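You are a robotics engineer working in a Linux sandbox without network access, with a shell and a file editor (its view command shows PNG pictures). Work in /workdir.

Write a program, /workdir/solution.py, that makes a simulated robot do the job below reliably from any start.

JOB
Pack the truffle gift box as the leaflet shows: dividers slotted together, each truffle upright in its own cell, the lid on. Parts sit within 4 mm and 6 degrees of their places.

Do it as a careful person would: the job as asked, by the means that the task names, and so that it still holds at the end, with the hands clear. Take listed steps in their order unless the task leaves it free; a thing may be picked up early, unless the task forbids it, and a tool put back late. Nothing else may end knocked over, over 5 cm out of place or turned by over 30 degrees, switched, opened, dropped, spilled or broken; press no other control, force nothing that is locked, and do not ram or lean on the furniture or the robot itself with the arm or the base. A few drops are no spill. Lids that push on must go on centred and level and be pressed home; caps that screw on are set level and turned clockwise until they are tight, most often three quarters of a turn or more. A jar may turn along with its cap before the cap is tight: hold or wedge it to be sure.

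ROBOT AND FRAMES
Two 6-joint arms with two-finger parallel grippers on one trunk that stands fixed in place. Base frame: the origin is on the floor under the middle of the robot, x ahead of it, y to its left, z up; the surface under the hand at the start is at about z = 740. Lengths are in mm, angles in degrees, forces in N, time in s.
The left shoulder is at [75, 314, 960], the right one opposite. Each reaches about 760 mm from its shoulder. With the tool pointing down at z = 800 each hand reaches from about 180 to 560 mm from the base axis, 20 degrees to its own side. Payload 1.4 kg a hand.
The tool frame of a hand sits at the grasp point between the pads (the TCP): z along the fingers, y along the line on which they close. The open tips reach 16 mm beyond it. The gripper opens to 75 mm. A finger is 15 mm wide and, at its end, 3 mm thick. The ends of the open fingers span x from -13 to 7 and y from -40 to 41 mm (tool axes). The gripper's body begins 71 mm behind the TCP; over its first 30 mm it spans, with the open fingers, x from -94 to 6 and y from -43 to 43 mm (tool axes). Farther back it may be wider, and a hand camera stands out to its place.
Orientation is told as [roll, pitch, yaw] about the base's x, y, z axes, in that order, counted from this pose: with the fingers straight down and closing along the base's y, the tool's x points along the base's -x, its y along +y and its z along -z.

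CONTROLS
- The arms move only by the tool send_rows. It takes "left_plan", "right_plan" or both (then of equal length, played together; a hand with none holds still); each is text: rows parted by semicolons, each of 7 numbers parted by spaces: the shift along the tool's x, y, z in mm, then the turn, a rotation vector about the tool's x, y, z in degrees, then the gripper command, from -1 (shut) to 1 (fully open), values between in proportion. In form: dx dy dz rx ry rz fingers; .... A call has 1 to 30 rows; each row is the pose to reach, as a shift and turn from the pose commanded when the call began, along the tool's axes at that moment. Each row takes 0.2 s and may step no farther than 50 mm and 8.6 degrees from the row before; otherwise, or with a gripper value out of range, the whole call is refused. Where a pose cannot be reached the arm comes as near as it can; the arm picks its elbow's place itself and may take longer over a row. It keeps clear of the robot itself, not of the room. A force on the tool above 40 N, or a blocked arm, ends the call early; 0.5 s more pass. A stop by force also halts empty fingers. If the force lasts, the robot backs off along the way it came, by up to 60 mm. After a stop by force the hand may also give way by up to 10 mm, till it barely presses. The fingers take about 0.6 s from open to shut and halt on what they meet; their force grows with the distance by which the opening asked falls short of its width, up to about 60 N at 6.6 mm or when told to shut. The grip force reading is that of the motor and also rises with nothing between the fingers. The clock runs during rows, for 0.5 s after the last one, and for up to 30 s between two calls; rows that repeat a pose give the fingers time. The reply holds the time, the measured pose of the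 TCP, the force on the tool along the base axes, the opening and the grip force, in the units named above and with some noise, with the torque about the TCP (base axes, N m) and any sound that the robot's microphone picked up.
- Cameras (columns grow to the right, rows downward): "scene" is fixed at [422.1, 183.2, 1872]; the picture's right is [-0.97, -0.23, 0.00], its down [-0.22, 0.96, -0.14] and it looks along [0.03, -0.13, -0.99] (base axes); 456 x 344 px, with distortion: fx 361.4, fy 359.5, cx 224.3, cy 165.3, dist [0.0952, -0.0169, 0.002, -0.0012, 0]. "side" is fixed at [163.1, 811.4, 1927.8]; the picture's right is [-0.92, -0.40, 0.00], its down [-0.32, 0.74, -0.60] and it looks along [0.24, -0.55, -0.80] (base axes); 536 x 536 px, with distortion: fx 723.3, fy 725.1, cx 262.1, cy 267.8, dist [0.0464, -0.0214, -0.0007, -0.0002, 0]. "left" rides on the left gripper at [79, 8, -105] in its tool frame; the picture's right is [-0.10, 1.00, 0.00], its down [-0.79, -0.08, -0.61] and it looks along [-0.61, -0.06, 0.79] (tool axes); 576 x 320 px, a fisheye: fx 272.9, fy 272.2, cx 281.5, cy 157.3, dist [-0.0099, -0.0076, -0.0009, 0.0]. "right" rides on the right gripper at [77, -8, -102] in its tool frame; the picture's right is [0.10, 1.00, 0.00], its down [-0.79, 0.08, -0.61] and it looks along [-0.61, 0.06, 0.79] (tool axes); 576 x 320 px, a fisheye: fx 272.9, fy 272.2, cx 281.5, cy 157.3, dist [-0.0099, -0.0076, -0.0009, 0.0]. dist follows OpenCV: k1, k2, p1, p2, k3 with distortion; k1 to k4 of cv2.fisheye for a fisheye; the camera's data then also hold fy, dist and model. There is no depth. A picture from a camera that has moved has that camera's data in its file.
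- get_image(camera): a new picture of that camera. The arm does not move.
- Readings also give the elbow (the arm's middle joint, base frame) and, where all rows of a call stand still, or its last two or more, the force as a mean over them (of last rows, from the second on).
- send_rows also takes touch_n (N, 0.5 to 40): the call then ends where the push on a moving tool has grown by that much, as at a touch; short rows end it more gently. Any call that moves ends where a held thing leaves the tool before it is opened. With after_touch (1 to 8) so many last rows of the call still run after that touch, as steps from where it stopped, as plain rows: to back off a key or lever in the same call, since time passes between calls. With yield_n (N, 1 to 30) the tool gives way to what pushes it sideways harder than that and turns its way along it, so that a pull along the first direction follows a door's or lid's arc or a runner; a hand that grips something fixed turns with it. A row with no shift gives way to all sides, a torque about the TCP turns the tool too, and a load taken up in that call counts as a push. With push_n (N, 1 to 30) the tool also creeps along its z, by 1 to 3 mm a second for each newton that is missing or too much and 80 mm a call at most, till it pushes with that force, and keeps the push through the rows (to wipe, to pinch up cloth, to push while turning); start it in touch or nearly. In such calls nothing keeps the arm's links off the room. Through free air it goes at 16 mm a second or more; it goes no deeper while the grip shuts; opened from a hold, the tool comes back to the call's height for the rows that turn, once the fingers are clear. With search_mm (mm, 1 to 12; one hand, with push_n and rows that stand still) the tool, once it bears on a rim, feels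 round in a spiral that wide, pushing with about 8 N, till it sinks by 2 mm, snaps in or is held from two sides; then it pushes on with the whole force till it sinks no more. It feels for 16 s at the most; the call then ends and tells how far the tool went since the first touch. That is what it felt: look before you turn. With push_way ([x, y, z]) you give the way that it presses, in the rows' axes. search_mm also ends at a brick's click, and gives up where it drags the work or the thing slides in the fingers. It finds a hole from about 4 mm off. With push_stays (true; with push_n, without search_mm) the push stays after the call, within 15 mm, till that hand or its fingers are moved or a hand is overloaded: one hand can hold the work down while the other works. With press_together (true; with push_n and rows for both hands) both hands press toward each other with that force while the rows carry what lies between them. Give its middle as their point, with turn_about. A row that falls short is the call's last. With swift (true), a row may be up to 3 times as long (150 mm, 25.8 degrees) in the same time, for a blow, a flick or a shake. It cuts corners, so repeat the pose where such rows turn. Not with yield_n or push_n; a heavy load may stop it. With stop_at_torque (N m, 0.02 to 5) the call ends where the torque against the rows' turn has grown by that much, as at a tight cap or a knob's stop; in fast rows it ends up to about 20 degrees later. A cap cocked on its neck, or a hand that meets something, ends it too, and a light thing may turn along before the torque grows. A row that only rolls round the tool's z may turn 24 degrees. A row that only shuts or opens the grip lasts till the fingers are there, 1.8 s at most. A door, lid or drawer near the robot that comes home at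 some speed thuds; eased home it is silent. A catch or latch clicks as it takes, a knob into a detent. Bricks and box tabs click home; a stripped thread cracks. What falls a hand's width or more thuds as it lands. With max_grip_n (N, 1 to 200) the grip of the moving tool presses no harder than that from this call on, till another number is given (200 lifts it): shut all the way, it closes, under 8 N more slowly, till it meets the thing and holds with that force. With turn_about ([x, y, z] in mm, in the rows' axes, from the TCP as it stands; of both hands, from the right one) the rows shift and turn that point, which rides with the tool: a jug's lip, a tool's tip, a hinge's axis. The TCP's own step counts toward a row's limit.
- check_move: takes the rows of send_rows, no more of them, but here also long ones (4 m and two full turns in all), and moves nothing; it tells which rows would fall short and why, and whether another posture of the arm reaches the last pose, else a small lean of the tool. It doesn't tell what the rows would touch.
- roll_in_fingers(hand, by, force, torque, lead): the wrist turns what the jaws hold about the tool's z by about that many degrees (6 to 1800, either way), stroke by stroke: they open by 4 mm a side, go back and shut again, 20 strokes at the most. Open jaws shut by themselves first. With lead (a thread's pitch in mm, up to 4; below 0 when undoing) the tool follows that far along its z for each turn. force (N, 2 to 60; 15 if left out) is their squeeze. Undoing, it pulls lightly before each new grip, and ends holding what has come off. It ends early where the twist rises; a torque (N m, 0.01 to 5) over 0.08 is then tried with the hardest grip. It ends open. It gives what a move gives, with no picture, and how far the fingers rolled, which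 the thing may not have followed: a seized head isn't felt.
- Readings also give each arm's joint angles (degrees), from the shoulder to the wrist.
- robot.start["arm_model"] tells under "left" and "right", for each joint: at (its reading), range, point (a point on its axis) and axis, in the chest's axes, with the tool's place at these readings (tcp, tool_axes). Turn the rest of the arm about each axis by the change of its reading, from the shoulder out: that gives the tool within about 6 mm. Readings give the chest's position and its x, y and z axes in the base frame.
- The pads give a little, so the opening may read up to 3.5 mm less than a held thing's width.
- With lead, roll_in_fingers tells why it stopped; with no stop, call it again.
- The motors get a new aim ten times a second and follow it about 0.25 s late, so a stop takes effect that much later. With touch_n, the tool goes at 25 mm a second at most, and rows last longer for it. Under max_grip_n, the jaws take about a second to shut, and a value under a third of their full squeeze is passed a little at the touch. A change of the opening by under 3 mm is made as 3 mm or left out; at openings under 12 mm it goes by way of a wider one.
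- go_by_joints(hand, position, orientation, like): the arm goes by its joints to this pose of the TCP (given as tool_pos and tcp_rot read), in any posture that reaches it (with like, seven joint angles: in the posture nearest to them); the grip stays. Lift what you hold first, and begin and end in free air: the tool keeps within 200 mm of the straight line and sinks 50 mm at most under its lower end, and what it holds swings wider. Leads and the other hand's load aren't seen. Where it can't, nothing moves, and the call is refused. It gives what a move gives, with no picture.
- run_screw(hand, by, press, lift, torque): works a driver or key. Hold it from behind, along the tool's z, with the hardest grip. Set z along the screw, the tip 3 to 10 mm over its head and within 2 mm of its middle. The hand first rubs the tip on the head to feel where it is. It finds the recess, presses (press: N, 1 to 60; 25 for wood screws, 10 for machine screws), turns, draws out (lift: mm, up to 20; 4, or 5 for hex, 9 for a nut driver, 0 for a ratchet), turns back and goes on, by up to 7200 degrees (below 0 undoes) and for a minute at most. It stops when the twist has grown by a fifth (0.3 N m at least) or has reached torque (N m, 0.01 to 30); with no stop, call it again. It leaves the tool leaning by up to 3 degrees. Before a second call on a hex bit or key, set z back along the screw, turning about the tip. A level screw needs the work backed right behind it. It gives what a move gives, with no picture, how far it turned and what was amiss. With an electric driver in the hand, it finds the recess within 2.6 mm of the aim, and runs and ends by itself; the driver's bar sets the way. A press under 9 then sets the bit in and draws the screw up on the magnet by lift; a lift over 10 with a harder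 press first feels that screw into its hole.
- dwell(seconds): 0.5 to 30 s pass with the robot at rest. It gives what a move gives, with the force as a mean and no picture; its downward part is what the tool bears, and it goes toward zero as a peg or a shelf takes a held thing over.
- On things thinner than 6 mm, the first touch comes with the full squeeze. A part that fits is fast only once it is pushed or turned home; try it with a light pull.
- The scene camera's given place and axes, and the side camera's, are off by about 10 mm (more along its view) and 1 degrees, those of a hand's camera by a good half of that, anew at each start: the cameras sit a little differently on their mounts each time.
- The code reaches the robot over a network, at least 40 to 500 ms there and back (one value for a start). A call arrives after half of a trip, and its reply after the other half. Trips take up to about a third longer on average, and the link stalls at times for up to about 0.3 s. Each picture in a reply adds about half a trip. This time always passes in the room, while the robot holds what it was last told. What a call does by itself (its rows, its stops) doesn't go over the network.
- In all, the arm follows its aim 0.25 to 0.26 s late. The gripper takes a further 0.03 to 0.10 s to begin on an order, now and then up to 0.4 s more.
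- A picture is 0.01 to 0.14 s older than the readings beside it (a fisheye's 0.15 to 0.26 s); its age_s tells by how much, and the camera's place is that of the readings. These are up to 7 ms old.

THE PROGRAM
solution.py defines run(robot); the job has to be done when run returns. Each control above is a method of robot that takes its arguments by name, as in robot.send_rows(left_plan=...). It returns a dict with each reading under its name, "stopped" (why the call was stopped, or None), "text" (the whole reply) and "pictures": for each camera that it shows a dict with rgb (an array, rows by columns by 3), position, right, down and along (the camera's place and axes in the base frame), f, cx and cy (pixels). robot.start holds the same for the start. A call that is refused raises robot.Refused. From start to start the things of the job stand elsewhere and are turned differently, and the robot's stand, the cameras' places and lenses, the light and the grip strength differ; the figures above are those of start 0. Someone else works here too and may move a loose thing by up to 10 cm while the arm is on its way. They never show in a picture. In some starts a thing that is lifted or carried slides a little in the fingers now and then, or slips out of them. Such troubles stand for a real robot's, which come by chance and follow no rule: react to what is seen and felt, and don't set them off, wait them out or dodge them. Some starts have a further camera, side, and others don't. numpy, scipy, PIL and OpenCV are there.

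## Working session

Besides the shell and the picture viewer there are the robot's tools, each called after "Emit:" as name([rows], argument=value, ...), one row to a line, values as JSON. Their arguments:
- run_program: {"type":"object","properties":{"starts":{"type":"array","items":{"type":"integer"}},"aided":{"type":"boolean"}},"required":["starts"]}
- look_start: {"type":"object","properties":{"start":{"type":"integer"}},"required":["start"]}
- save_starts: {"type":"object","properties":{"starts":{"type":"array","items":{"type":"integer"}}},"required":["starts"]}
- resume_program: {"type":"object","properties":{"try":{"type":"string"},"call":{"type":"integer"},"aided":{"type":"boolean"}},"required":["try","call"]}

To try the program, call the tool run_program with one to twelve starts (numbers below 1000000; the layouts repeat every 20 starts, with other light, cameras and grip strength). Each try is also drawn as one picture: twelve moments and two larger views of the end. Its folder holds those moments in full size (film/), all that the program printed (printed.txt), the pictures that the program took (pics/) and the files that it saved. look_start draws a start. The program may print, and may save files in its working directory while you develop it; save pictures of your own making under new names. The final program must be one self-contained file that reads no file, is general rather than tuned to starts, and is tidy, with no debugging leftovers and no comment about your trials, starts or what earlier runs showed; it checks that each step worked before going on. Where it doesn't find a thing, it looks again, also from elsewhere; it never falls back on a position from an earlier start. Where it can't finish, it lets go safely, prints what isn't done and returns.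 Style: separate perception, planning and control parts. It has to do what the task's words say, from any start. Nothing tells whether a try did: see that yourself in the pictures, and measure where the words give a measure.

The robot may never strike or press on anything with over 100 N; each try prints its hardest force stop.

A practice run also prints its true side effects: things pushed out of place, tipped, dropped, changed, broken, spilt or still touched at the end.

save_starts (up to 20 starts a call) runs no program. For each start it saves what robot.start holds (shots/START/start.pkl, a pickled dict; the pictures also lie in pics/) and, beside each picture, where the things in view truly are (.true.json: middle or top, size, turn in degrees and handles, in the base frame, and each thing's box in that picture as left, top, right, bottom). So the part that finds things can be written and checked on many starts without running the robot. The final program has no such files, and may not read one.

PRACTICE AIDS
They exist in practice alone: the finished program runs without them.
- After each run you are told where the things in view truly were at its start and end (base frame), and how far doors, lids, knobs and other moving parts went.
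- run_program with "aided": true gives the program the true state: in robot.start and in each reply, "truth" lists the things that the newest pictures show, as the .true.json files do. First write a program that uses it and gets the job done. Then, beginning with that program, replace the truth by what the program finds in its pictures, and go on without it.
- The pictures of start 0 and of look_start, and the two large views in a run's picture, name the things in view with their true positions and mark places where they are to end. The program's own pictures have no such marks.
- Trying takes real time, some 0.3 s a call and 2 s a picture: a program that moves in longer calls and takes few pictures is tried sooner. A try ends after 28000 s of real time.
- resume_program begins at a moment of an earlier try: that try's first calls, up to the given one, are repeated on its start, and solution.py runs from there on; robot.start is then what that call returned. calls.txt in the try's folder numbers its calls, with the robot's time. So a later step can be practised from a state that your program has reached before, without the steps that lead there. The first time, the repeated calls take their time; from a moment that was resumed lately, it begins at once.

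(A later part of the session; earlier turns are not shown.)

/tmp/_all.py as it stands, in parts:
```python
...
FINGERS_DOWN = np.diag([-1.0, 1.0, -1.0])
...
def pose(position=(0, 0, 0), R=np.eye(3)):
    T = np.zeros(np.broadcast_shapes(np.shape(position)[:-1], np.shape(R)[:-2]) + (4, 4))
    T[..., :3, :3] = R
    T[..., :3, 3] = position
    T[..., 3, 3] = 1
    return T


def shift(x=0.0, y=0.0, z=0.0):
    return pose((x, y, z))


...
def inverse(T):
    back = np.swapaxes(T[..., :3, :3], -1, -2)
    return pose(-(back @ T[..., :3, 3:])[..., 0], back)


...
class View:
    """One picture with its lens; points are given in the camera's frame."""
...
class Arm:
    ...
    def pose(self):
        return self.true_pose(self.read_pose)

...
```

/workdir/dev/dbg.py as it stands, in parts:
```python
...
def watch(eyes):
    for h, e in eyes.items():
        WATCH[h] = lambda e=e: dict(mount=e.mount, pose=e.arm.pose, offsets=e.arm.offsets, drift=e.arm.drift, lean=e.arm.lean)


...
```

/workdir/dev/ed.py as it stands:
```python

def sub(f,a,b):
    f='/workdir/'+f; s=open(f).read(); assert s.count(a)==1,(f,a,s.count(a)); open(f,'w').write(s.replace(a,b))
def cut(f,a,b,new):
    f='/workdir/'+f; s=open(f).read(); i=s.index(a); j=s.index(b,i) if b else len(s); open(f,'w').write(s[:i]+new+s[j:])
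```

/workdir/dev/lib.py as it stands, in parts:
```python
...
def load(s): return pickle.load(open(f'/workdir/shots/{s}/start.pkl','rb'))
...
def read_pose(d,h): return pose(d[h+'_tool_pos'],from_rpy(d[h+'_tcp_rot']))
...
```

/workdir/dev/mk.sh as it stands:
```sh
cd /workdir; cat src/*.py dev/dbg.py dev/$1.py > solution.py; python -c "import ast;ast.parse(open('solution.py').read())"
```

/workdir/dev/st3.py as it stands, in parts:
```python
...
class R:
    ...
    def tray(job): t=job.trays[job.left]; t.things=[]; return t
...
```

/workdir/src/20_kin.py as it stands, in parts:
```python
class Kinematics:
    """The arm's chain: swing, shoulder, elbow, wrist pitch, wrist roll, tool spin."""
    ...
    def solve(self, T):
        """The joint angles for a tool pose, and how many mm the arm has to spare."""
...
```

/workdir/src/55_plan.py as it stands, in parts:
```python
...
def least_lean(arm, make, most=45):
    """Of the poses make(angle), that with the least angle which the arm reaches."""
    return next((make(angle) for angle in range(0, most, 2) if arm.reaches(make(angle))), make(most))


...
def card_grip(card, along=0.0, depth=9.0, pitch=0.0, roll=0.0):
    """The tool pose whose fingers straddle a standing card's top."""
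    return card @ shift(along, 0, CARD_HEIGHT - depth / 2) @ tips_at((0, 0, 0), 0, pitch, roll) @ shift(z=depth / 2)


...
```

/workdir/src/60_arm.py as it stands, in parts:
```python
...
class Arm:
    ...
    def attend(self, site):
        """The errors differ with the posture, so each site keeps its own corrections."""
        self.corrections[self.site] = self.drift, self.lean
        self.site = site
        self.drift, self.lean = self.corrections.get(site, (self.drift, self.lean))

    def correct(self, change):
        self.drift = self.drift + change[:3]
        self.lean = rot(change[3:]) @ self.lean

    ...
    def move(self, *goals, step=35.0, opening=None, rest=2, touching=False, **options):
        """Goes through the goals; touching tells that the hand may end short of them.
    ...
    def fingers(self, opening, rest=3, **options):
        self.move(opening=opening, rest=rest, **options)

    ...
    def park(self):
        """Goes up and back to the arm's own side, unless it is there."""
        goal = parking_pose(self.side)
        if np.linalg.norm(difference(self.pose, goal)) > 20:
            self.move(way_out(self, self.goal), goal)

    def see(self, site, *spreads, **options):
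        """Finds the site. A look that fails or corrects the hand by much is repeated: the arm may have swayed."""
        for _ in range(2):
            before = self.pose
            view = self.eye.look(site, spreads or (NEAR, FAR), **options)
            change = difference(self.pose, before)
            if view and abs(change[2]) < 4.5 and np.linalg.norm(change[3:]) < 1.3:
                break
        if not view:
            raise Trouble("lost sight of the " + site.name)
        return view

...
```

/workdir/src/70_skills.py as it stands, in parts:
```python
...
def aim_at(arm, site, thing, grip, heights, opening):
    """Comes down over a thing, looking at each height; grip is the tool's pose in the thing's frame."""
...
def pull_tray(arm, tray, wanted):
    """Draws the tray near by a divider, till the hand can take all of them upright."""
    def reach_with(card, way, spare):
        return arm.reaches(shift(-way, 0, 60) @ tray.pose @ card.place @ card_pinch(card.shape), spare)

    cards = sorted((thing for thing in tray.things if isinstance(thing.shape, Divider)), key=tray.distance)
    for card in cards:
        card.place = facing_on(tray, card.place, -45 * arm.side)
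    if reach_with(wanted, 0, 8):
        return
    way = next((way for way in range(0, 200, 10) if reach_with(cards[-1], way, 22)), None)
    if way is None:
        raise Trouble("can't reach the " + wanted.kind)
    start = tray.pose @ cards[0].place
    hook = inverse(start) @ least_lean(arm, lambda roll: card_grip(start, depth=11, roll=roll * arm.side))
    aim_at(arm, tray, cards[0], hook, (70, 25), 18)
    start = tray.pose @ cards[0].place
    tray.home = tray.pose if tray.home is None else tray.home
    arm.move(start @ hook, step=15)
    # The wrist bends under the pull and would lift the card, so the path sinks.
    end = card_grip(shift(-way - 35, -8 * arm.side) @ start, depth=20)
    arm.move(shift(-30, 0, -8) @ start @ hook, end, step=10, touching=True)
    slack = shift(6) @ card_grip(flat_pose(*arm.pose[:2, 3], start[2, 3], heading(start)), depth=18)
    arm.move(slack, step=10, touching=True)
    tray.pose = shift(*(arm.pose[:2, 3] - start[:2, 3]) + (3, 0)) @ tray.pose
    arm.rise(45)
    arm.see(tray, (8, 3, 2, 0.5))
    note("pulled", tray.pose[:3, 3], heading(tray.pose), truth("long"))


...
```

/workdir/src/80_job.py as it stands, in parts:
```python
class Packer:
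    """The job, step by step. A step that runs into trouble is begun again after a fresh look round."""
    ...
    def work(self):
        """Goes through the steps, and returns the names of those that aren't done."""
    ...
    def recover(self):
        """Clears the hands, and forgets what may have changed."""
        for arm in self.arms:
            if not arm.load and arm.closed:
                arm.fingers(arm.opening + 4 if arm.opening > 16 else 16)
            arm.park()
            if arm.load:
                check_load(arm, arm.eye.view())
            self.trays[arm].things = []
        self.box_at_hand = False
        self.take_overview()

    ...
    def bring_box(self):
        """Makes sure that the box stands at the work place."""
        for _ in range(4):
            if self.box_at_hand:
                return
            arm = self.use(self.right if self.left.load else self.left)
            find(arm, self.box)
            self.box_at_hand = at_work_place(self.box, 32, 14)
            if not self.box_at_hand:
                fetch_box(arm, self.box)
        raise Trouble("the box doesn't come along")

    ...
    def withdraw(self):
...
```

```bash
cd /workdir && time python dev/replay.py 096_start9006 125 2>&1 | cut -c1-220
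```

```text
009_right mount right 0.99 [ 5.49  1.4  -7.71  0.24  0.19  0.35]
019_left mount left 0.97 [ 4.92 -2.37 -1.17  0.69  0.21 -0.05]
023_left locate left box 0.77 [  4.71 -15.54  -3.24   4.18  -3.71  -2.11]
025_left locate left box 0.91 [ 2.82  4.58  0.38  6.82 -0.3  -1.15]
026_left locate left box 0.91 [ 0.   -4.05 -0.03 -4.99  0.45  0.77]
029_left locate left box 0.92 [ 1.12  0.41  0.07  0.57  0.04 -0.03]
038_left locate left box 0.93 [  0.6  -10.83  -0.56  -3.27  -0.04   0.87]
040_left locate left box 0.85 [ 3.14 -1.04 -0.14 -2.11  0.36 -0.33]
040_left learn left [-3.56 -1.12  0.23 -9.34 12.45  1.81  0.06 -0.04  0.07] 0.89
043_left locate left box 0.93 [ 1.88  0.22  0.02  0.09 -0.01 -0.19]
043_left learn left [ -3.71  -0.85   1.67 -10.07  12.19   1.83  -1.13  -0.59   1.47] 0.93
045_left locate left box 0.92 [-3.54  0.82 -0.24 -2.73 -0.18 -0.02]
045_left learn left [-3.72 -0.83  2.1  -9.7  13.08  0.93  3.28 -0.91  0.6 ] 2.19
049_right locate right box 0.87 [-6.39  5.73  0.82 -0.1  -2.38 -1.22]
050_right locate right box 0.86 [-0.03  0.02  0.    0.01 -0.02  0.01]
050_right learn right [ 0.68 -2.54  0.46 -2.97  7.69 -0.25  0.01  0.01  0.01] 0.63
053_right locate right box 0.89 [ 1.71  0.83  0.04 -0.97  0.08  0.  ]
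053_right learn right [ 0.61 -2.4   1.17 -3.38  7.59 -0.74 -0.37 -0.1   0.7 ] 0.85
055_right locate right box 0.88 [-1.8  -0.79 -0.17 -0.48  0.07  0.29]
055_right learn right [ 0.71 -2.44  0.37 -2.57  7.52 -0.9   0.77  0.09 -0.68] 1.20
059_left locate left left tray 0.97 [19.86  3.54 -1.43  3.77 -0.67 -0.52]
062_left locate left left tray 0.90 [ 0.5  -2.04 -0.04 -0.6   0.09  0.43]
064_left locate left left tray 0.97 [ 0.05 -1.04 -0.22 -0.06 -0.12 -0.2 ]
064_left bar 0.83 [ 75.2 -22.1   8. ] 90.00 153.80
064_left fit long divider 0.63 [-1.22 -0.04 -1.05 -2.49]
064_left bar 0.75 [112.7   0.4   8. ] 90.00 153.90
064_left fit long divider 0.56 [-1.54  1.42  0.34 -1.82]
064_left align 0.97 [-0.   -0.2  -0.25  0.07 -0.06  0.  ]
064_left align 0.93 [-0.19 -0.13 -0.3   0.15 -0.01 -0.  ]
064_left align 0.96 [0.51 0.15 0.03 0.03 0.18 0.07]
064_left bar 0.84 [ 75.2 -22.1   8. ] 90.00 155.00
064_left fit long divider 0.65 [-1.32 -1.01 -0.63 -0.66]
064_left bar 0.75 [112.7   2.9   8. ] 90.00 155.00
064_left fit long divider 0.63 [ 1.66  1.53  0.61 -1.11]
064_left survey [('car', 471, 271, 748), ('car', 473, 329, 748), ('car', 477, 446, 748), ('car', 475, 387, 748), ('ras', 593, 325, 748), ('ras', 591, 267, 748), ('coc', 533, 327, 748), ('coc', 535, 385, 748), ('ras', 595
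067_left locate left left tray 0.99 [ 7.56  6.32  0.83 -2.58 -0.29  0.49]
069_left locate left left tray 0.98 [-7.69  0.67  0.04  6.49 -0.07 -1.02]
069_left fit long divider 0.91 [ 0.02 -1.06  0.53  0.49]
070_left locate left left tray 0.99 [ 5.16 -0.18 -0.05 -6.36 -0.    0.99]
073_left locate left left tray 0.66 [21.99 -7.19 -0.33 -6.18  0.18  0.2 ]
073_left fit long divider 0.90 [ 0.01 13.47 -0.01 -0.33]
074_left locate left left tray 0.98 [-7.11  6.51  0.27 -8.81 -0.38  2.21]
076_left locate left left tray 0.44 [-16.79   6.78  -4.63  -1.95  -0.38   0.13]
076_left fit long divider 0.75 [ -1.56 -14.48   4.43   1.08]
079_left locate left left tray 0.79 [-22.96 -10.8    4.23  -8.73   0.33   0.74]
080_left locate left left tray 0.71 [ 1.93 -0.74  0.11 -8.54  0.06  0.77]
080_left fit long divider 0.16 [ 0.01 -1.33  0.19  0.16]
Trouble (place a long divider): lost sight of the long divider
080_left TROUBLE place a long divider lost sight of the long divider
086_left locate left box 0.93 [ 4.36 -4.72 -0.76  0.98 -0.12  0.19]
088_left locate left box 0.94 [ 2.68 -1.74  0.09 -0.26  0.11 -0.37]
091_left locate left box 0.90 [-2.59  0.79 -0.19 -2.1  -0.04  0.13]
091_left fit long divider 0.05 [-0.   -0.84 -0.13  0.29]
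093_left locate left left tray 0.56 [ 6.64 -1.53 -0.15  0.15 -0.11 -0.07]
096_left locate left left tray 0.65 [-69.74  17.11   2.09   0.06  -0.24  -0.16]
098_left locate left left tray 0.54 [  2.45 -15.16  -1.83   1.75   0.36  -0.28]
098_left bar 0.50 [ 95.2 -19.6   8. ] 90.00 125.05
098_left fit short divider 0.41 [-6.66  0.05 -0.52 -5.4 ]
098_left bar 0.48 [125.2 -19.6   8. ] 90.00 123.90
098_left fit short divider 0.35 [-5.27 -1.45 -0.42 -0.86]
098_left survey []
102_right locate right right tray 0.96 [11.71 -4.18 -0.94  0.68 -0.04 -0.23]
104_right locate right right tray 0.94 [ 0.14 -2.45 -0.4   1.36  0.29  0.31]
107_right locate right right tray 0.96 [-0.5   1.24  0.08  0.55  0.58 -0.26]
107_right bar 0.78 [-64.8   0.4   8. ] 90.00 113.10
107_right fit short divider 0.79 [ 1.15  0.31  0.27 -2.68]
107_right bar 0.74 [-99.8   0.4   8. ] 90.00 115.00
107_right fit short divider 0.84 [ 0.34 -0.08  0.22 -0.27]
107_right bar 0.69 [-134.8    0.4    8. ] 90.00 112.50
107_right fit short divider 0.93 [ 1.09 -0.04  0.23  1.67]
107_right survey []
Trouble (place a long divider): can't find a long divider
107_right TROUBLE place a long divider can't find a long divider
111_left locate left box 0.94 [ 0.63  0.32  0.17  2.46 -0.07  0.3 ]
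114_left locate left box 0.96 [ 2.38 -1.33  0.04 -0.69  0.09 -0.43]
116_left locate left box 0.92 [-3.22  1.1  -0.21 -1.57  0.    0.12]
116_left fit long divider 0.05 [-0.   -1.17 -0.2   0.35]
118_left locate left left tray 0.71 [-44.29  29.64   0.99  -0.53  -0.57  -0.51]
121_left locate left left tray 0.61 [ -1.57 -12.93  -0.89  -0.52   0.55   0.05]
123_left locate left left tray 0.57 [ -5.51 -18.85  -1.7   -1.23   0.21   0.13]
123_left bar 0.70 [ 92.7 -27.1   8. ] 90.00 120.00
123_left fit short divider 0.50 [ 1.17 -0.87 -1.8  -3.6 ]
123_left bar 0.44 [120.2 -24.6   8. ] 90.00 122.50
123_left fit short divider 0.41 [ 0.05  0.42 -0.46 -0.63]
123_left survey []
left offsets [ 0.    0.    0.   -3.72 -0.83  2.1 ] drift [ -9.7   13.08 -32.93] lean [-1.05  3.38  0.04]
right offsets [ 0.    0.    0.    0.71 -2.44  0.37] drift [-2.57  7.52  1.69] lean [ 0.83 -0.18  0.  ]
tray [518.3  352.33 740.  ] -1.8772199563711203
real	0m50.082s
user	0m45.930s
sys	0m2.806s
```

```bash
cd /workdir && cat > /tmp/t.py <<'E'
exec(open('/workdir/dev/lib.py').read())
d='/workdir/runs/096_start9006/pics/'
def pic(n):
    p=json.load(open(d+n+'_left.json')); p['rgb']=np.zeros((320,576,3),np.uint8); return p
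s=load(9006); mount=inverse(read_pose(s,'left'))@View(pic('000')).pose
K=Kinematics(1)
for n in '059 062 064 067 069 070 073 074 076 079 080'.split():
    T=View(pic(n)).pose@inverse(mount); q,spare=K.solve(T)
    print(n,T[:3,3],Rotation.from_matrix(T[:3,:3]@FINGERS_DOWN).as_euler('xyz',degrees=True),q,round(spare,1),pic(n)['age_s'])
E
python /tmp/t.py; grep -n -A22 "survey" runs/097_start9006/notes.txt | sed -n 2,24p | cut -c1-170; sed -n 48,66p runs/096_start9006/calls.txt | tr '\n' ';'; cat src/20_kin.py; grep -n -A22 "^def least_lean" src/55_plan.py; grep -n -A12 "^def card_grip" src/55_plan.py
```

```text
059 [467.59 381.75 870.97] [ -2.07  -6.86 -40.47] [   9.36   38.61   63.09 -104.56   -6.58  -49.79] 76.3 0.183
062 [457.58 333.57 864.23] [ 1.42 -5.44  3.67] [   4.2    36.29   68.69 -110.44    1.37   -0.53] 89.9 0.198
064 [497.66 287.78 868.26] [ 3.74 -8.73 48.09] [  -0.73   44.34   53.85 -101.13    9.03   48.87] 55.9 0.192
067 [654.55 340.83 831.2 ] [ 16.9    2.18 -93.96] [  -0.61   70.81   16.34 -104.15    1.11  -93.85] 5.2 0.184
069 [662.87 348.47 836.97] [ 18.01   2.33 -93.35] [  0.12  76.95   3.02 -98.1    1.14 -94.02] 0.2 0.198
070 [662.37 348.45 835.6 ] [ 17.8    2.31 -93.36] [  0.12  77.75   1.63 -97.29   1.13 -94.03] 0.1 0.181
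073 [667.73 349.56 798.9 ] [ 19.72   2.68 -92.98] [   0.13   72.76   20.74 -113.34    1.47  -93.83] 8.4 0.196
074 [664.38 349.67 795.33] [ 18.82   2.64 -93.01] [   0.14   72.97   20.84 -112.75    1.48  -93.84] 8.5 0.196
076 [668.66 348.77 797.48] [ 18.08   2.57 -93.16] [   0.07   79.27    7.42 -104.89    1.44  -93.87] 1.1 0.187
079 [669.06 348.69 819.27] [ 23.49   3.29 -92.84] [  -0.07   65.59   31.77 -120.99    1.91  -93.86] 19.7 0.175
080 [666.58 348.67 815.28] [ 22.74   3.25 -92.9 ] [  -0.07   65.89   31.81 -120.58    1.9   -93.87] 19.7 0.175
242-  53   94 move left [658.29 351.67 843.92] [-0.5  -0.24 -0.32  0.33 -0.29  0.7 ] [-9.6 -1.1 -1. ] 0.00 17.60 None
243-  54   95 locate left left tray 0.99 [ 18.04   5.12   0.76 -17.44  -0.11   2.96]
244-  55   97 locate left left tray 0.97 [-13.74   0.45   0.06  16.76  -0.08  -2.81]
245-  55   97 fit long divider 0.98 [ 0.01  2.32 -0.13  0.33]
246-  56   98 move left [663.13 357.22 800.41] [-2.5  -0.98  1.23  0.14  0.18  0.02] [-2.7 -0.2  0.6] 0.00 17.60 None
247-  57   99 locate left left tray 0.99 [ 0.16 -0.71 -0.13  0.37 -0.09 -0.11]
248-  57  100 fit long divider 0.97 [-2.88 -0.33  0.02  0.4 ]
249-  58  101 move left [664.74 360.5  774.41] [-0.76  0.26  0.2   0.08  0.07  0.14] [-1.1 -0.4  1.8] 0.00 17.60 None
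250-  59  110 move left [508.83 353.18 770.91] [34.4   0.89  3.05  0.11 -7.33 -1.92] [8.  0.4 2.3] 3.40 18.30 None
251-  60  114 move left [517.14 355.32 767.99] [ 2.31  2.05 -0.14  0.08 -0.31 -0.79] [-4.2  0.2  1.7] 0.00 17.60 None
252-  61  115 move left [515.14 355.93 809.19] [ 0.31  2.65 -3.84  0.11  0.09 -0.68] [ 1.7  0.  -2. ] 0.10 17.60 None
253-  62  116 locate left left tray 0.99 [ 2.53  3.32 -2.29  0.12  0.04 -0.24]
254-  62  116 pulled [447.78 358.56 740.  ] -2.94 []
255-  63  118 move left [524.85 380.72 823.96] [ 0.86  1.13  1.93  0.03 -0.21  0.49] [-4.8  0.4  0. ] 0.00 13.70 None
256-  64  119 locate left left tray 0.98 [-0.13 -0.56 -0.27  0.84 -0.08 -0.12]
257-  64  119 fit long divider 1.00 [ 2.92 -0.87  0.24  1.99]
258-  65  120 move left [523.26 377.04 792.65] [ 0.45  1.16  1.61 -0.36 -0.1   0.12] [-0.8  0.7  1. ] 0.10 13.70 None
259-  66  122 locate left left tray 0.99 [-0.31 -1.26 -0.05  0.17  0.02  0.06]
260-  66  122 fit long divider 0.99 [-1.04  0.18 -0.08  0.8 ]
261-  67  123 move left [523.25 375.18 777.92] [ 0.55 -0.37  0.9  -0.23 -0.06 -0.06] [-0.2 -0.7  1. ] 0.00 13.70 None
262-  68  127 move left [523.24 374.56 776.89] [ 0.27 -0.78 -0.55 -0.1   0.07 -0.03] [ 0.6 -0.8  0.5] 31.20 1.60 None
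263-  69  129 move left [524.24 374.35 786.22] [ 1.27 -0.98 -3.25 -0.12 -0.03 -0.03] [ 7.2  1.4 -1.3] 31.40 1.60 None
--
48 73.8 s get_image;49 77.3 s send_rows;50 77.5 s get_image;51 80.5 s send_rows;52 80.6 s get_image;53 91.4 s send_rows;54 91.5 s get_image;55 93.6 s send_rows;56 93.7 s get_image;57 94.3 s get_image;58 96.4 s send_rows;59 96.6 s get_image;60 97.2 s get_image;61 99.3 s send_rows;62 99.5 s get_image;63 101.7 s send_rows;64 101.9 s get_image;65 102.5 s get_image;66 107.8 s send_rows;

class Kinematics:
    """The arm's chain: swing, shoulder, elbow, wrist pitch, wrist roll, tool spin."""

    UPPER, FORE, WRIST = 264.0, 252.24, 74.0
    TOOL = pose((-44.0, 0.0, -166.3), FINGERS_DOWN)
    LOW = np.array([-140.0, -80.0, 12.0, -250.0, -85.0, -115.0])
    HIGH = np.array([140.0, 115.0, 158.0, -80.0, 85.0, 115.0])

    def __init__(self, side):
        self.root = np.array([60.0, 300.0 * side, 960.0])

    def frames(self, q):
        """The pose of each link at its joint, then that of the tool."""
        offsets = (self.root, (20, 0, 0), (0, 0, self.UPPER), (0, 0, self.FORE), (0, 0, -self.WRIST), (0, 0, 0))
        frames, T = [], np.eye(4)
        for k, (offset, axis) in enumerate(zip(offsets, JOINT_AXES)):
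            T = T @ pose(offset, rot(q[..., k, None] * axis))
            frames.append(T)
        return frames + [T @ self.TOOL]

    def forward(self, q):
        return self.frames(q)[-1]

    def solve(self, T):
        """The joint angles for a tool pose, and how many mm the arm has to spare."""
        wrist = T @ inverse(self.TOOL)
        x, y, z = wrist[:3, 3] - self.root
        swing = np.degrees(np.arctan2(y, x))
        pitch, roll, spin = Rotation.from_matrix(rot([0, 0, -swing]) @ wrist[:3, :3]).as_euler("YXZ", degrees=True)
        out = np.hypot(x, y) - 20 + self.WRIST * np.sin(np.radians(pitch))
        up = z + self.WRIST * np.cos(np.radians(pitch))
        span = np.hypot(out, up)
        bend = np.arccos(np.clip((span ** 2 - self.UPPER ** 2 - self.FORE ** 2) / (2 * self.UPPER * self.FORE), -1, 1))
        shoulder = np.arctan2(out, up) - np.arctan2(self.FORE * np.sin(bend), self.UPPER + self.FORE * np.cos(bend))
        shoulder, bend = np.degrees([shoulder, bend])
        return np.array([swing, shoulder, bend, pitch - shoulder - bend, roll, spin]), self.UPPER + self.FORE - span
70:def least_lean(arm, make, most=45):
71-    """Of the poses make(angle), that with the least angle which the arm reaches."""
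72-    return next((make(angle) for angle in range(0, most, 2) if arm.reaches(make(angle))), make(most))
73-
74-
75-def way_out(arm, T):
76-    """The pose above this one from which the hand can travel: straight up, or as much inward as the arm's reach needs."""
77-    above = at_height(T, max(T[2, 3], TABLE_Z + 110))
78-    inward = unit((arm.chain.root - above[:3, 3]) * (1, 1, 0))
79-    poses = (pose(way * inward) @ above for way in range(0, 100, 5))
80-    return next((nearer for nearer in poses if arm.reaches(nearer, 8)), above)
81-
82-
83-def viewpoint(arm, T, ahead, aside, height, yaw=0.0, pitch=10.0):
84-    """A tool pose near this place, told as the arm faces it."""
85-    frame = flat_pose(*T[:2, 3], TABLE_Z, bearing(arm, T))
86-    return least_lean(arm, lambda more: frame @ tool_pose((ahead, aside, height), yaw, pitch + more))
87-
88-
89-def watching_pose(arm, box):
90-    """Beside the box, clear of the other hand."""
91-    x, y = box.pose[:2, 3]
92-    return tool_pose((x - 10, y + 185 * arm.side, TABLE_Z + 125), -25 * arm.side, 16)
106:def card_grip(card, along=0.0, depth=9.0, pitch=0.0, roll=0.0):
107-    """The tool pose whose fingers straddle a standing card's top."""
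108-    return card @ shift(along, 0, CARD_HEIGHT - depth / 2) @ tips_at((0, 0, 0), 0, pitch, roll) @ shift(z=depth / 2)
109-
110-
111-def card_pinch(shape, roll=0.0):
112-    """How a card is held, in its own frame: a long one with an end in view, a short one so that the fingers fit a cell."""
113-    along, pitch = (-24, 0) if shape is LONG_DIVIDER else (-4, 12)
114-    return card_grip(np.eye(4), along, pitch=pitch, roll=roll)
115-
116-
117-def pinch_roll(arm, shape, T):
118-    """The fingers' roll against a leaning card. They lean half as much as it does, or less if that is out of reach."""
```

```bash
cd /workdir && cat > /tmp/t.py <<'E'
exec(open('/workdir/dev/lib.py').read())
import re
K={'left':Kinematics(1),'right':Kinematics(-1)}
rows=[]; dev=[]
for f in sorted(glob.glob('/workdir/runs/0[5-9]*/log.pkl')):
    try: L=pickle.load(open(f,'rb'))
    except Exception: continue
    if len(L)<150: continue
    for i,(a,b) in enumerate(zip(L,L[1:])):
        if a['cam'] not in K or not a.get('look') or a['look']['result'] is None or a['cam'] not in a['state']: continue
        h=a['cam']; st=a['state'][h]
        rp=read_pose(a['read'],h); q,sp=K[h].solve(rp)
        sb=b['state'][h]
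        if b['cam']==h and b['n']==a['n']+1: rows.append((sp,abs(sb['drift'][2]-st['drift'][2]),a['look']['shape'],f[14:28],a['n'],1))
        else: rows.append((sp,0,a['look']['shape'],f[14:28],a['n'],0))
    for h in K:
        z={}
        for e in L:
            if e['cam']==h and e.get('look') and h in e['state']: z.setdefault(e['look']['shape'],[]).append(e['state'][h]['drift'][2])
        if 'TRAY' in z and 'BOX' in z: dev.append((np.min(z['TRAY'])-np.median(z['BOX']),np.max(z['TRAY'])-np.median(z['BOX'])))
R=np.array([(r[0],r[1],r[5]) for r in rows])
for lo,hi in ((0,3),(3,6),(6,9),(9,12),(12,16),(16,22),(22,35),(35,400)):
    m=(R[:,0]>=lo)&(R[:,0]<hi); print(lo,hi,m.sum(),'repeated',R[m,2].mean().round(3) if m.any() else '', 'dz>8',(R[m,1]>8).mean().round(3) if m.any() else '')
dev=np.array(dev); print(len(dev),np.percentile(dev[:,0],(0,5,50)),np.percentile(dev[:,1],(50,95,100)))
from collections import Counter
print(Counter((r[2],r[4]//40*40) for r in rows if r[0]<12))
E
python /tmp/t.py; sed -n 1,135p src/55_plan.py | grep -n -A9 -E "^def (tips_at|knob_grip|bearing)"; grep -n -A14 "^def knob_grip" src/55_plan.py
```

```text
0 3 2 repeated 0.0 dz>8 0.0
3 6 13 repeated 0.077 dz>8 0.0
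6 9 25 repeated 0.08 dz>8 0.04
9 12 28 repeated 0.071 dz>8 0.036
12 16 42 repeated 0.0 dz>8 0.0
16 22 68 repeated 0.0 dz>8 0.0
22 35 135 repeated 0.007 dz>8 0.0
35 400 3486 repeated 0.011 dz>8 0.0
36 [-14.17  -0.84   0.41] [ 3.74  5.43 13.29]
Counter({('TRAY', 40): 18, ('BOX', 80): 8, ('BOX', 0): 6, ('BOX', 200): 4, ('BOX', 240): 4, ('TRAY', 80): 4, ('LID', 560): 4, ('BOX', 40): 3, ('BOX', 120): 3, ('BOX', 160): 3, ('BOX', 280): 3, ('LID', 520): 3, ('LID', 480): 3, ('TRAY', 680): 1, ('LID', 1120): 1})
51:def bearing(arm, T):
52-    x, y = T[:2, 3] - arm.chain.root[:2]
53-    return np.degrees(np.arctan2(y, x))
54-
55-
56-def facing(T, direction):
57-    """The pose of a thing that is alike end for end, with its x axis as near to the direction as can be."""
58-    return T @ turn(z=180) if abs(wrap(heading(T) - direction)) > 90 else T
59-
60-
--
65:def tips_at(point, yaw=0.0, pitch=0.0, roll=0.0):
66-    """The tool pose that has its fingertips at the point."""
67-    return tool_pose(point, yaw, pitch, roll) @ shift(z=-FINGERTIP)
68-
69-
70-def least_lean(arm, make, most=45):
71-    """Of the poses make(angle), that with the least angle which the arm reaches."""
72-    return next((make(angle) for angle in range(0, most, 2) if arm.reaches(make(angle))), make(most))
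73-
74-
281:def knob_grip(arm, places):
282-    """How the lid is held so that the arm reaches these places with it, in its own frame."""
283-    lid, knob = max(places, key=lambda T: apart(T, pose(arm.chain.root))), (0, 0, (KNOB_FOOT + KNOB_TOP) / 2)
284-    return inverse(lid) @ least_lean(arm, lambda pitch: lid @ tips_at(knob, -90, pitch) @ shift(z=9))
```

```bash
cd /workdir && cat > /tmp/e.py <<'E'
exec(open('/workdir/dev/ed.py').read())
sub('src/70_skills.py','''    cards = sorted((thing for thing in tray.things if isinstance(thing.shape, Divider)), key=tray.distance)
    for card in cards:''','''    def hook(height):
        above = shift(z=height) @ tray.pose @ cards[0].place
        return inverse(above) @ least_lean(arm, lambda roll: card_grip(above, depth=11, roll=roll * arm.side))

    cards = sorted((thing for thing in tray.things if isinstance(thing.shape, Divider)), key=tray.distance)
    for card in cards:''')
sub('src/70_skills.py','''    start = tray.pose @ cards[0].place
    hook = inverse(start) @ least_lean(arm, lambda roll: card_grip(start, depth=11, roll=roll * arm.side))
    aim_at(arm, tray, cards[0], hook, (70, 25), 18)
    start = tray.pose @ cards[0].place
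    tray.home = tray.pose if tray.home is None else tray.home
    arm.move(start @ hook, step=15)
''','''    for height in (70, 25):
        aim_at(arm, tray, cards[0], hook(height), (height,), 18)
    start = tray.pose @ cards[0].place
    hooked = start @ hook(0)
    tray.home = tray.pose if tray.home is None else tray.home
    arm.move(hooked, step=15)
''')
sub('src/70_skills.py','''shift(-30, 0, -8) @ start @ hook, end''','''shift(-30, 0, -8) @ hooked, end''')
sub('src/60_arm.py','''        for _ in range(2):
            before = self.pose''','''        for _ in range(4):
            before = self.pose''')
sub('src/60_arm.py','''    def correct(self, change):''','''    def forget(self, site, instead):
        """Drops a site's corrections, which looks from a swaying arm may have spoilt, and goes by another's."""
        self.attend(instead)
        self.corrections.pop(site, None)

    def correct(self, change):''')
sub('src/80_job.py','''                arm.fingers(arm.opening + 4 if arm.opening > 16 else 16)
            arm.park()
''','''                arm.fingers(arm.opening + 4 if arm.opening > 16 else 16)
            if not arm.load:
                arm.forget(self.trays[arm], self.box)
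            arm.park()
''')
E
python /tmp/e.py; cat > dev/e34.py <<'E'


def main(robot):
    """the job up to the first divider"""
    job = Packer(robot); watch({a.hand: a.eye for a in job.arms}); job.steps = job.steps[:6]
    print(job.work()); job.withdraw()
E
sh dev/mk.sh e34; grep -n -A32 "^def pull_tray" src/70_skills.py | head -40; grep -n -A16 "def recover" src/80_job.py
```

```text
121:def pull_tray(arm, tray, wanted):
122-    """Draws the tray near by a divider, till the hand can take all of them upright."""
123-    def reach_with(card, way, spare):
124-        return arm.reaches(shift(-way, 0, 60) @ tray.pose @ card.place @ card_pinch(card.shape), spare)
125-
126-    def hook(height):
127-        above = shift(z=height) @ tray.pose @ cards[0].place
128-        return inverse(above) @ least_lean(arm, lambda roll: card_grip(above, depth=11, roll=roll * arm.side))
129-
130-    cards = sorted((thing for thing in tray.things if isinstance(thing.shape, Divider)), key=tray.distance)
131-    for card in cards:
132-        card.place = facing_on(tray, card.place, -45 * arm.side)
133-    if reach_with(wanted, 0, 8):
134-        return
135-    way = next((way for way in range(0, 200, 10) if reach_with(cards[-1], way, 22)), None)
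136-    if way is None:
137-        raise Trouble("can't reach the " + wanted.kind)
138-    for height in (70, 25):
139-        aim_at(arm, tray, cards[0], hook(height), (height,), 18)
140-    start = tray.pose @ cards[0].place
141-    hooked = start @ hook(0)
142-    tray.home = tray.pose if tray.home is None else tray.home
143-    arm.move(hooked, step=15)
144-    # The wrist bends under the pull and would lift the card, so the path sinks.
145-    end = card_grip(shift(-way - 35, -8 * arm.side) @ start, depth=20)
146-    arm.move(shift(-30, 0, -8) @ hooked, end, step=10, touching=True)
147-    slack = shift(6) @ card_grip(flat_pose(*arm.pose[:2, 3], start[2, 3], heading(start)), depth=18)
148-    arm.move(slack, step=10, touching=True)
149-    tray.pose = shift(*(arm.pose[:2, 3] - start[:2, 3]) + (3, 0)) @ tray.pose
150-    arm.rise(45)
151-    arm.see(tray, (8, 3, 2, 0.5))
152-    note("pulled", tray.pose[:3, 3], heading(tray.pose), truth("long"))
153-
69:    def recover(self):
70-        """Clears the hands, and forgets what may have changed."""
71-        for arm in self.arms:
72-            if not arm.load and arm.closed:
73-                arm.fingers(arm.opening + 4 if arm.opening > 16 else 16)
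74-            if not arm.load:
75-                arm.forget(self.trays[arm], self.box)
76-            arm.park()
77-            if arm.load:
78-                check_load(arm, arm.eye.view())
79-            self.trays[arm].things = []
80-        self.box_at_hand = False
81-        self.take_overview()
82-
83-    def take_overview(self):
84-        """Finds the sites with the fixed cameras."""
85-        for arm in self.arms:
```

Emit:
run_program(starts=[9006,9026,9005,9008,9031,9034])

```text
start 9006: the program ran to its end; ended at 168 s after 104 calls; force stops 0; side effects: none; picture: runs/099_start9006/film.png
truly, at the start (base frame, mm): gift box middle [566.0, -10.0, 759.0], turned -113.0 degrees; long divider middle [658.0, 350.0, 759.0], turned -90.0 degrees; long divider middle [698.0, 350.0, 759.0], turned -90.0 degrees; short divider middle [448.0, -275.0, 759.0], turned -90.0 degrees; short divider middle [483.0, -275.0, 759.0], turned -90.0 degrees; short divider middle [518.0, -275.0, 759.0], turned -90.0 degrees; carob truffle middle [468.0, 437.0, 763.0], turned -90.0 degrees; carob truffle middle [468.0, 379.0, 763.0], turned -90.0 degrees; carob truffle middle [468.0, 321.0, 763.0], turned -90.0 degrees; carob truffle middle [468.0, 263.0, 763.0], turned -90.0 degrees; coconut truffle middle [528.0, 437.0, 763.0], turned -90.0 degrees; coconut truffle middle [528.0, 379.0, 763.0], turned -90.0 degrees; coconut truffle middle [528.0, 321.0, 763.0], turned -90.0 degrees; coconut truffle middle [528.0, 263.0, 763.0], turned -90.0 degrees; raspberry truffle middle [588.0, 437.0, 763.0], turned -90.0 degrees; raspberry truffle middle [588.0, 379.0, 763.0], turned -90.0 degrees
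truly, at the end (base frame, mm): gift box middle [411.0, 8.0, 759.0], turned -87.0 degrees; long divider middle [389.0, 7.0, 756.0], turned -88.0 degrees; long divider middle [559.0, 344.0, 759.0], turned -91.0 degrees; short divider middle [448.0, -275.0, 759.0], turned -90.0 degrees; short divider middle [483.0, -275.0, 759.0], turned -90.0 degrees; short divider middle [518.0, -275.0, 759.0], turned -90.0 degrees; carob truffle middle [331.0, 437.0, 763.0], turned -92.0 degrees; carob truffle middle [329.0, 379.0, 763.0], turned -92.0 degrees; carob truffle middle [328.0, 321.0, 763.0], turned -91.0 degrees; carob truffle middle [327.0, 263.0, 763.0], turned -91.0 degrees; coconut truffle middle [391.0, 436.0, 763.0], turned -92.0 degrees; coconut truffle middle [389.0, 378.0, 763.0], turned -92.0 degrees; coconut truffle middle [388.0, 320.0, 763.0], turned -91.0 degrees; coconut truffle middle [387.0, 262.0, 763.0], turned -91.0 degrees; raspberry truffle middle [451.0, 434.0, 763.0], turned -92.0 degrees; raspberry truffle middle [449.0, 376.0, 763.0], turned -92.0 degrees
[]

start 9026: the program ran to its end; ended at 178 s after 103 calls; force stops 0; side effects: none; picture: runs/099_start9026/film.png
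truly, at the start (base frame, mm): gift box middle [566.0, -10.0, 759.0], turned -113.0 degrees; long divider middle [658.0, 350.0, 759.0], turned -90.0 degrees; long divider middle [698.0, 350.0, 759.0], turned -90.0 degrees; short divider middle [448.0, -275.0, 759.0], turned -90.0 degrees; short divider middle [483.0, -275.0, 759.0], turned -90.0 degrees; short divider middle [518.0, -275.0, 759.0], turned -90.0 degrees; carob truffle middle [468.0, 437.0, 763.0], turned -90.0 degrees; carob truffle middle [468.0, 379.0, 763.0], turned -90.0 degrees; carob truffle middle [468.0, 321.0, 763.0], turned -90.0 degrees; carob truffle middle [468.0, 263.0, 763.0], turned -90.0 degrees; coconut truffle middle [528.0, 437.0, 763.0], turned -90.0 degrees; coconut truffle middle [528.0, 379.0, 763.0], turned -90.0 degrees; coconut truffle middle [528.0, 321.0, 763.0], turned -90.0 degrees; coconut truffle middle [528.0, 263.0, 763.0], turned -90.0 degrees; raspberry truffle middle [588.0, 437.0, 763.0], turned -90.0 degrees; raspberry truffle middle [588.0, 379.0, 763.0], turned -90.0 degrees
truly, at the end (base frame, mm): gift box middle [409.0, 8.0, 759.0], turned -87.0 degrees; long divider middle [388.0, 7.0, 756.0], turned -88.0 degrees; long divider middle [552.0, 344.0, 759.0], turned -92.0 degrees; short divider middle [448.0, -275.0, 759.0], turned -90.0 degrees; short divider middle [483.0, -275.0, 759.0], turned -90.0 degrees; short divider middle [518.0, -275.0, 759.0], turned -90.0 degrees; carob truffle middle [326.0, 440.0, 763.0], turned -92.0 degrees; carob truffle middle [324.0, 382.0, 763.0], turned -92.0 degrees; carob truffle middle [321.0, 324.0, 763.0], turned -92.0 degrees; carob truffle middle [319.0, 266.0, 763.0], turned -92.0 degrees; coconut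 truffle middle [386.0, 437.0, 763.0], turned -92.0 degrees; coconut truffle middle [384.0, 379.0, 763.0], turned -92.0 degrees; coconut truffle middle [381.0, 321.0, 763.0], turned -92.0 degrees; coconut truffle middle [379.0, 264.0, 763.0], turned -92.0 degrees; raspberry truffle middle [446.0, 435.0, 763.0], turned -92.0 degrees; raspberry truffle middle [443.0, 377.0, 763.0], turned -92.0 degrees
[]

start 9005: the program ran to its end; ended at 184 s after 99 calls; force stops 0; side effects: none; picture: runs/099_start9005/film.png
truly, at the start (base frame, mm): gift box middle [584.0, 2.0, 759.0], turned -65.0 degrees; long divider middle [649.0, 358.0, 759.0], turned -90.0 degrees; long divider middle [689.0, 358.0, 759.0], turned -90.0 degrees; short divider middle [448.0, -275.0, 759.0], turned -90.0 degrees; short divider middle [483.0, -275.0, 759.0], turned -90.0 degrees; short divider middle [518.0, -275.0, 759.0], turned -90.0 degrees; carob truffle middle [459.0, 446.0, 763.0], turned -90.0 degrees; carob truffle middle [459.0, 388.0, 763.0], turned -90.0 degrees; carob truffle middle [458.0, 330.0, 763.0], turned -90.0 degrees; carob truffle middle [458.0, 272.0, 763.0], turned -90.0 degrees; coconut truffle middle [519.0, 445.0, 763.0], turned -90.0 degrees; coconut truffle middle [519.0, 387.0, 763.0], turned -90.0 degrees; coconut truffle middle [518.0, 329.0, 763.0], turned -90.0 degrees; coconut truffle middle [518.0, 271.0, 763.0], turned -90.0 degrees; raspberry truffle middle [579.0, 445.0, 763.0], turned -90.0 degrees; raspberry truffle middle [579.0, 387.0, 763.0], turned -90.0 degrees
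truly, at the end (base frame, mm): gift box middle [402.0, 12.0, 759.0], turned -89.0 degrees; long divider middle [423.0, 13.0, 756.0], turned -89.0 degrees; long divider middle [566.0, 351.0, 759.0], turned -92.0 degrees; short divider middle [448.0, -275.0, 759.0], turned -90.0 degrees; short divider middle [483.0, -275.0, 759.0], turned -90.0 degrees; short divider middle [518.0, -275.0, 759.0], turned -90.0 degrees; carob truffle middle [340.0, 447.0, 763.0], turned -92.0 degrees; carob truffle middle [337.0, 389.0, 763.0], turned -92.0 degrees; carob truffle middle [335.0, 331.0, 763.0], turned -92.0 degrees; carob truffle middle [333.0, 273.0, 763.0], turned -92.0 degrees; coconut truffle middle [400.0, 445.0, 763.0], turned -92.0 degrees; coconut truffle middle [397.0, 387.0, 763.0], turned -92.0 degrees; coconut truffle middle [395.0, 329.0, 763.0], turned -92.0 degrees; coconut truffle middle [393.0, 271.0, 763.0], turned -92.0 degrees; raspberry truffle middle [460.0, 442.0, 763.0], turned -92.0 degrees; raspberry truffle middle [457.0, 384.0, 763.0], turned -92.0 degrees
[]

start 9008: the program ran to its end; ended at 180 s after 104 calls; force stops 0; side effects: none; picture: runs/099_start9008/film.png
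truly, at the start (base frame, mm): gift box middle [546.0, 52.0, 759.0], turned -80.0 degrees; long divider middle [653.0, 345.0, 759.0], turned -92.0 degrees; long divider middle [693.0, 344.0, 759.0], turned -92.0 degrees; short divider middle [448.0, -275.0, 759.0], turned -90.0 degrees; short divider middle [483.0, -275.0, 759.0], turned -90.0 degrees; short divider middle [518.0, -275.0, 759.0], turned -90.0 degrees; carob truffle middle [466.0, 438.0, 763.0], turned -92.0 degrees; carob truffle middle [464.0, 380.0, 763.0], turned -92.0 degrees; carob truffle middle [462.0, 322.0, 763.0], turned -92.0 degrees; carob truffle middle [461.0, 264.0, 763.0], turned -92.0 degrees; coconut truffle middle [526.0, 436.0, 763.0], turned -92.0 degrees; coconut truffle middle [524.0, 378.0, 763.0], turned -92.0 degrees; coconut truffle middle [522.0, 320.0, 763.0], turned -92.0 degrees; coconut truffle middle [521.0, 262.0, 763.0], turned -92.0 degrees; raspberry truffle middle [586.0, 434.0, 763.0], turned -92.0 degrees; raspberry truffle middle [584.0, 376.0, 763.0], turned -92.0 degrees
truly, at the end (base frame, mm): gift box middle [406.0, 18.0, 759.0], turned -91.0 degrees; long divider middle [428.0, 18.0, 756.0], turned -92.0 degrees; long divider middle [578.0, 337.0, 759.0], turned -94.0 degrees; short divider middle [448.0, -275.0, 759.0], turned -90.0 degrees; short divider middle [483.0, -275.0, 759.0], turned -90.0 degrees; short divider middle [518.0, -275.0, 759.0], turned -90.0 degrees; carob truffle middle [355.0, 440.0, 763.0], turned -94.0 degrees; carob truffle middle [351.0, 382.0, 763.0], turned -94.0 degrees; carob truffle middle [347.0, 324.0, 763.0], turned -94.0 degrees; carob truffle middle [344.0, 266.0, 763.0], turned -94.0 degrees; coconut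 truffle middle [415.0, 436.0, 763.0], turned -94.0 degrees; coconut truffle middle [411.0, 378.0, 763.0], turned -94.0 degrees; coconut truffle middle [407.0, 320.0, 763.0], turned -94.0 degrees; coconut truffle middle [404.0, 262.0, 763.0], turned -94.0 degrees; raspberry truffle middle [475.0, 432.0, 763.0], turned -94.0 degrees; raspberry truffle middle [471.0, 374.0, 763.0], turned -94.0 degrees
[]

start 9031: the program ran to its end; ended at 160 s after 100 calls; force stops 0; side effects: none; picture: runs/099_start9031/film.png
truly, at the start (base frame, mm): gift box middle [564.0, -16.0, 759.0], turned -63.0 degrees; long divider middle [658.0, 350.0, 759.0], turned -90.0 degrees; long divider middle [698.0, 350.0, 759.0], turned -90.0 degrees; short divider middle [448.0, -275.0, 759.0], turned -90.0 degrees; short divider middle [483.0, -275.0, 759.0], turned -90.0 degrees; short divider middle [518.0, -275.0, 759.0], turned -90.0 degrees; carob truffle middle [468.0, 437.0, 763.0], turned -90.0 degrees; carob truffle middle [468.0, 379.0, 763.0], turned -90.0 degrees; carob truffle middle [468.0, 321.0, 763.0], turned -90.0 degrees; carob truffle middle [468.0, 263.0, 763.0], turned -90.0 degrees; coconut truffle middle [528.0, 437.0, 763.0], turned -90.0 degrees; coconut truffle middle [528.0, 379.0, 763.0], turned -90.0 degrees; coconut truffle middle [528.0, 321.0, 763.0], turned -90.0 degrees; coconut truffle middle [528.0, 263.0, 763.0], turned -90.0 degrees; raspberry truffle middle [588.0, 437.0, 763.0], turned -90.0 degrees; raspberry truffle middle [588.0, 379.0, 763.0], turned -90.0 degrees
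truly, at the end (base frame, mm): gift box middle [407.0, 17.0, 759.0], turned -87.0 degrees; long divider middle [428.0, 19.0, 756.0], turned -88.0 degrees; long divider middle [576.0, 345.0, 759.0], turned -91.0 degrees; short divider middle [448.0, -275.0, 759.0], turned -90.0 degrees; short divider middle [483.0, -275.0, 759.0], turned -90.0 degrees; short divider middle [518.0, -275.0, 759.0], turned -90.0 degrees; carob truffle middle [348.0, 437.0, 763.0], turned -91.0 degrees; carob truffle middle [347.0, 379.0, 763.0], turned -91.0 degrees; carob truffle middle [346.0, 321.0, 763.0], turned -91.0 degrees; carob truffle middle [345.0, 263.0, 763.0], turned -91.0 degrees; coconut truffle middle [408.0, 436.0, 763.0], turned -91.0 degrees; coconut truffle middle [407.0, 378.0, 763.0], turned -91.0 degrees; coconut truffle middle [406.0, 319.0, 763.0], turned -91.0 degrees; coconut truffle middle [405.0, 261.0, 763.0], turned -91.0 degrees; raspberry truffle middle [468.0, 434.0, 763.0], turned -91.0 degrees; raspberry truffle middle [467.0, 376.0, 763.0], turned -91.0 degrees
[]

start 9034: the program ran to its end; ended at 181 s after 109 calls; force stops 1, the hardest at 40 N; side effects: none; picture: runs/099_start9034/film.png
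truly, at the start (base frame, mm): gift box middle [556.0, 30.0, 759.0], turned -98.0 degrees; long divider middle [658.0, 350.0, 759.0], turned -90.0 degrees; long divider middle [698.0, 350.0, 759.0], turned -90.0 degrees; short divider middle [448.0, -275.0, 759.0], turned -90.0 degrees; short divider middle [483.0, -275.0, 759.0], turned -90.0 degrees; short divider middle [518.0, -275.0, 759.0], turned -90.0 degrees; carob truffle middle [468.0, 437.0, 763.0], turned -90.0 degrees; carob truffle middle [468.0, 379.0, 763.0], turned -90.0 degrees; carob truffle middle [468.0, 321.0, 763.0], turned -90.0 degrees; carob truffle middle [468.0, 263.0, 763.0], turned -90.0 degrees; coconut truffle middle [528.0, 437.0, 763.0], turned -90.0 degrees; coconut truffle middle [528.0, 379.0, 763.0], turned -90.0 degrees; coconut truffle middle [528.0, 321.0, 763.0], turned -90.0 degrees; coconut truffle middle [528.0, 263.0, 763.0], turned -90.0 degrees; raspberry truffle middle [588.0, 437.0, 763.0], turned -90.0 degrees; raspberry truffle middle [588.0, 379.0, 763.0], turned -90.0 degrees
truly, at the end (base frame, mm): gift box middle [409.0, 14.0, 759.0], turned -87.0 degrees; long divider middle [387.0, 14.0, 756.0], turned -87.0 degrees; long divider middle [567.0, 345.0, 759.0], turned -91.0 degrees; short divider middle [448.0, -275.0, 759.0], turned -90.0 degrees; short divider middle [483.0, -275.0, 759.0], turned -90.0 degrees; short divider middle [518.0, -275.0, 759.0], turned -90.0 degrees; carob truffle middle [339.0, 438.0, 763.0], turned -91.0 degrees; carob truffle middle [338.0, 380.0, 763.0], turned -91.0 degrees; carob truffle middle [337.0, 322.0, 763.0], turned -91.0 degrees; carob truffle middle [335.0, 264.0, 763.0], turned -91.0 degrees; coconut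 truffle middle [399.0, 436.0, 763.0], turned -91.0 degrees; coconut truffle middle [398.0, 378.0, 763.0], turned -91.0 degrees; coconut truffle middle [396.0, 320.0, 763.0], turned -91.0 degrees; coconut truffle middle [395.0, 262.0, 763.0], turned -91.0 degrees; raspberry truffle middle [459.0, 435.0, 763.0], turned -91.0 degrees; raspberry truffle middle [458.0, 377.0, 763.0], turned -91.0 degrees
Trouble (place a long divider): the left arm was stopped: stopped in row 10 (left hand): the force on the tool passed its limit at 40 N (the readings are from after the stop); the commanded pose is now the measured one
[]
```

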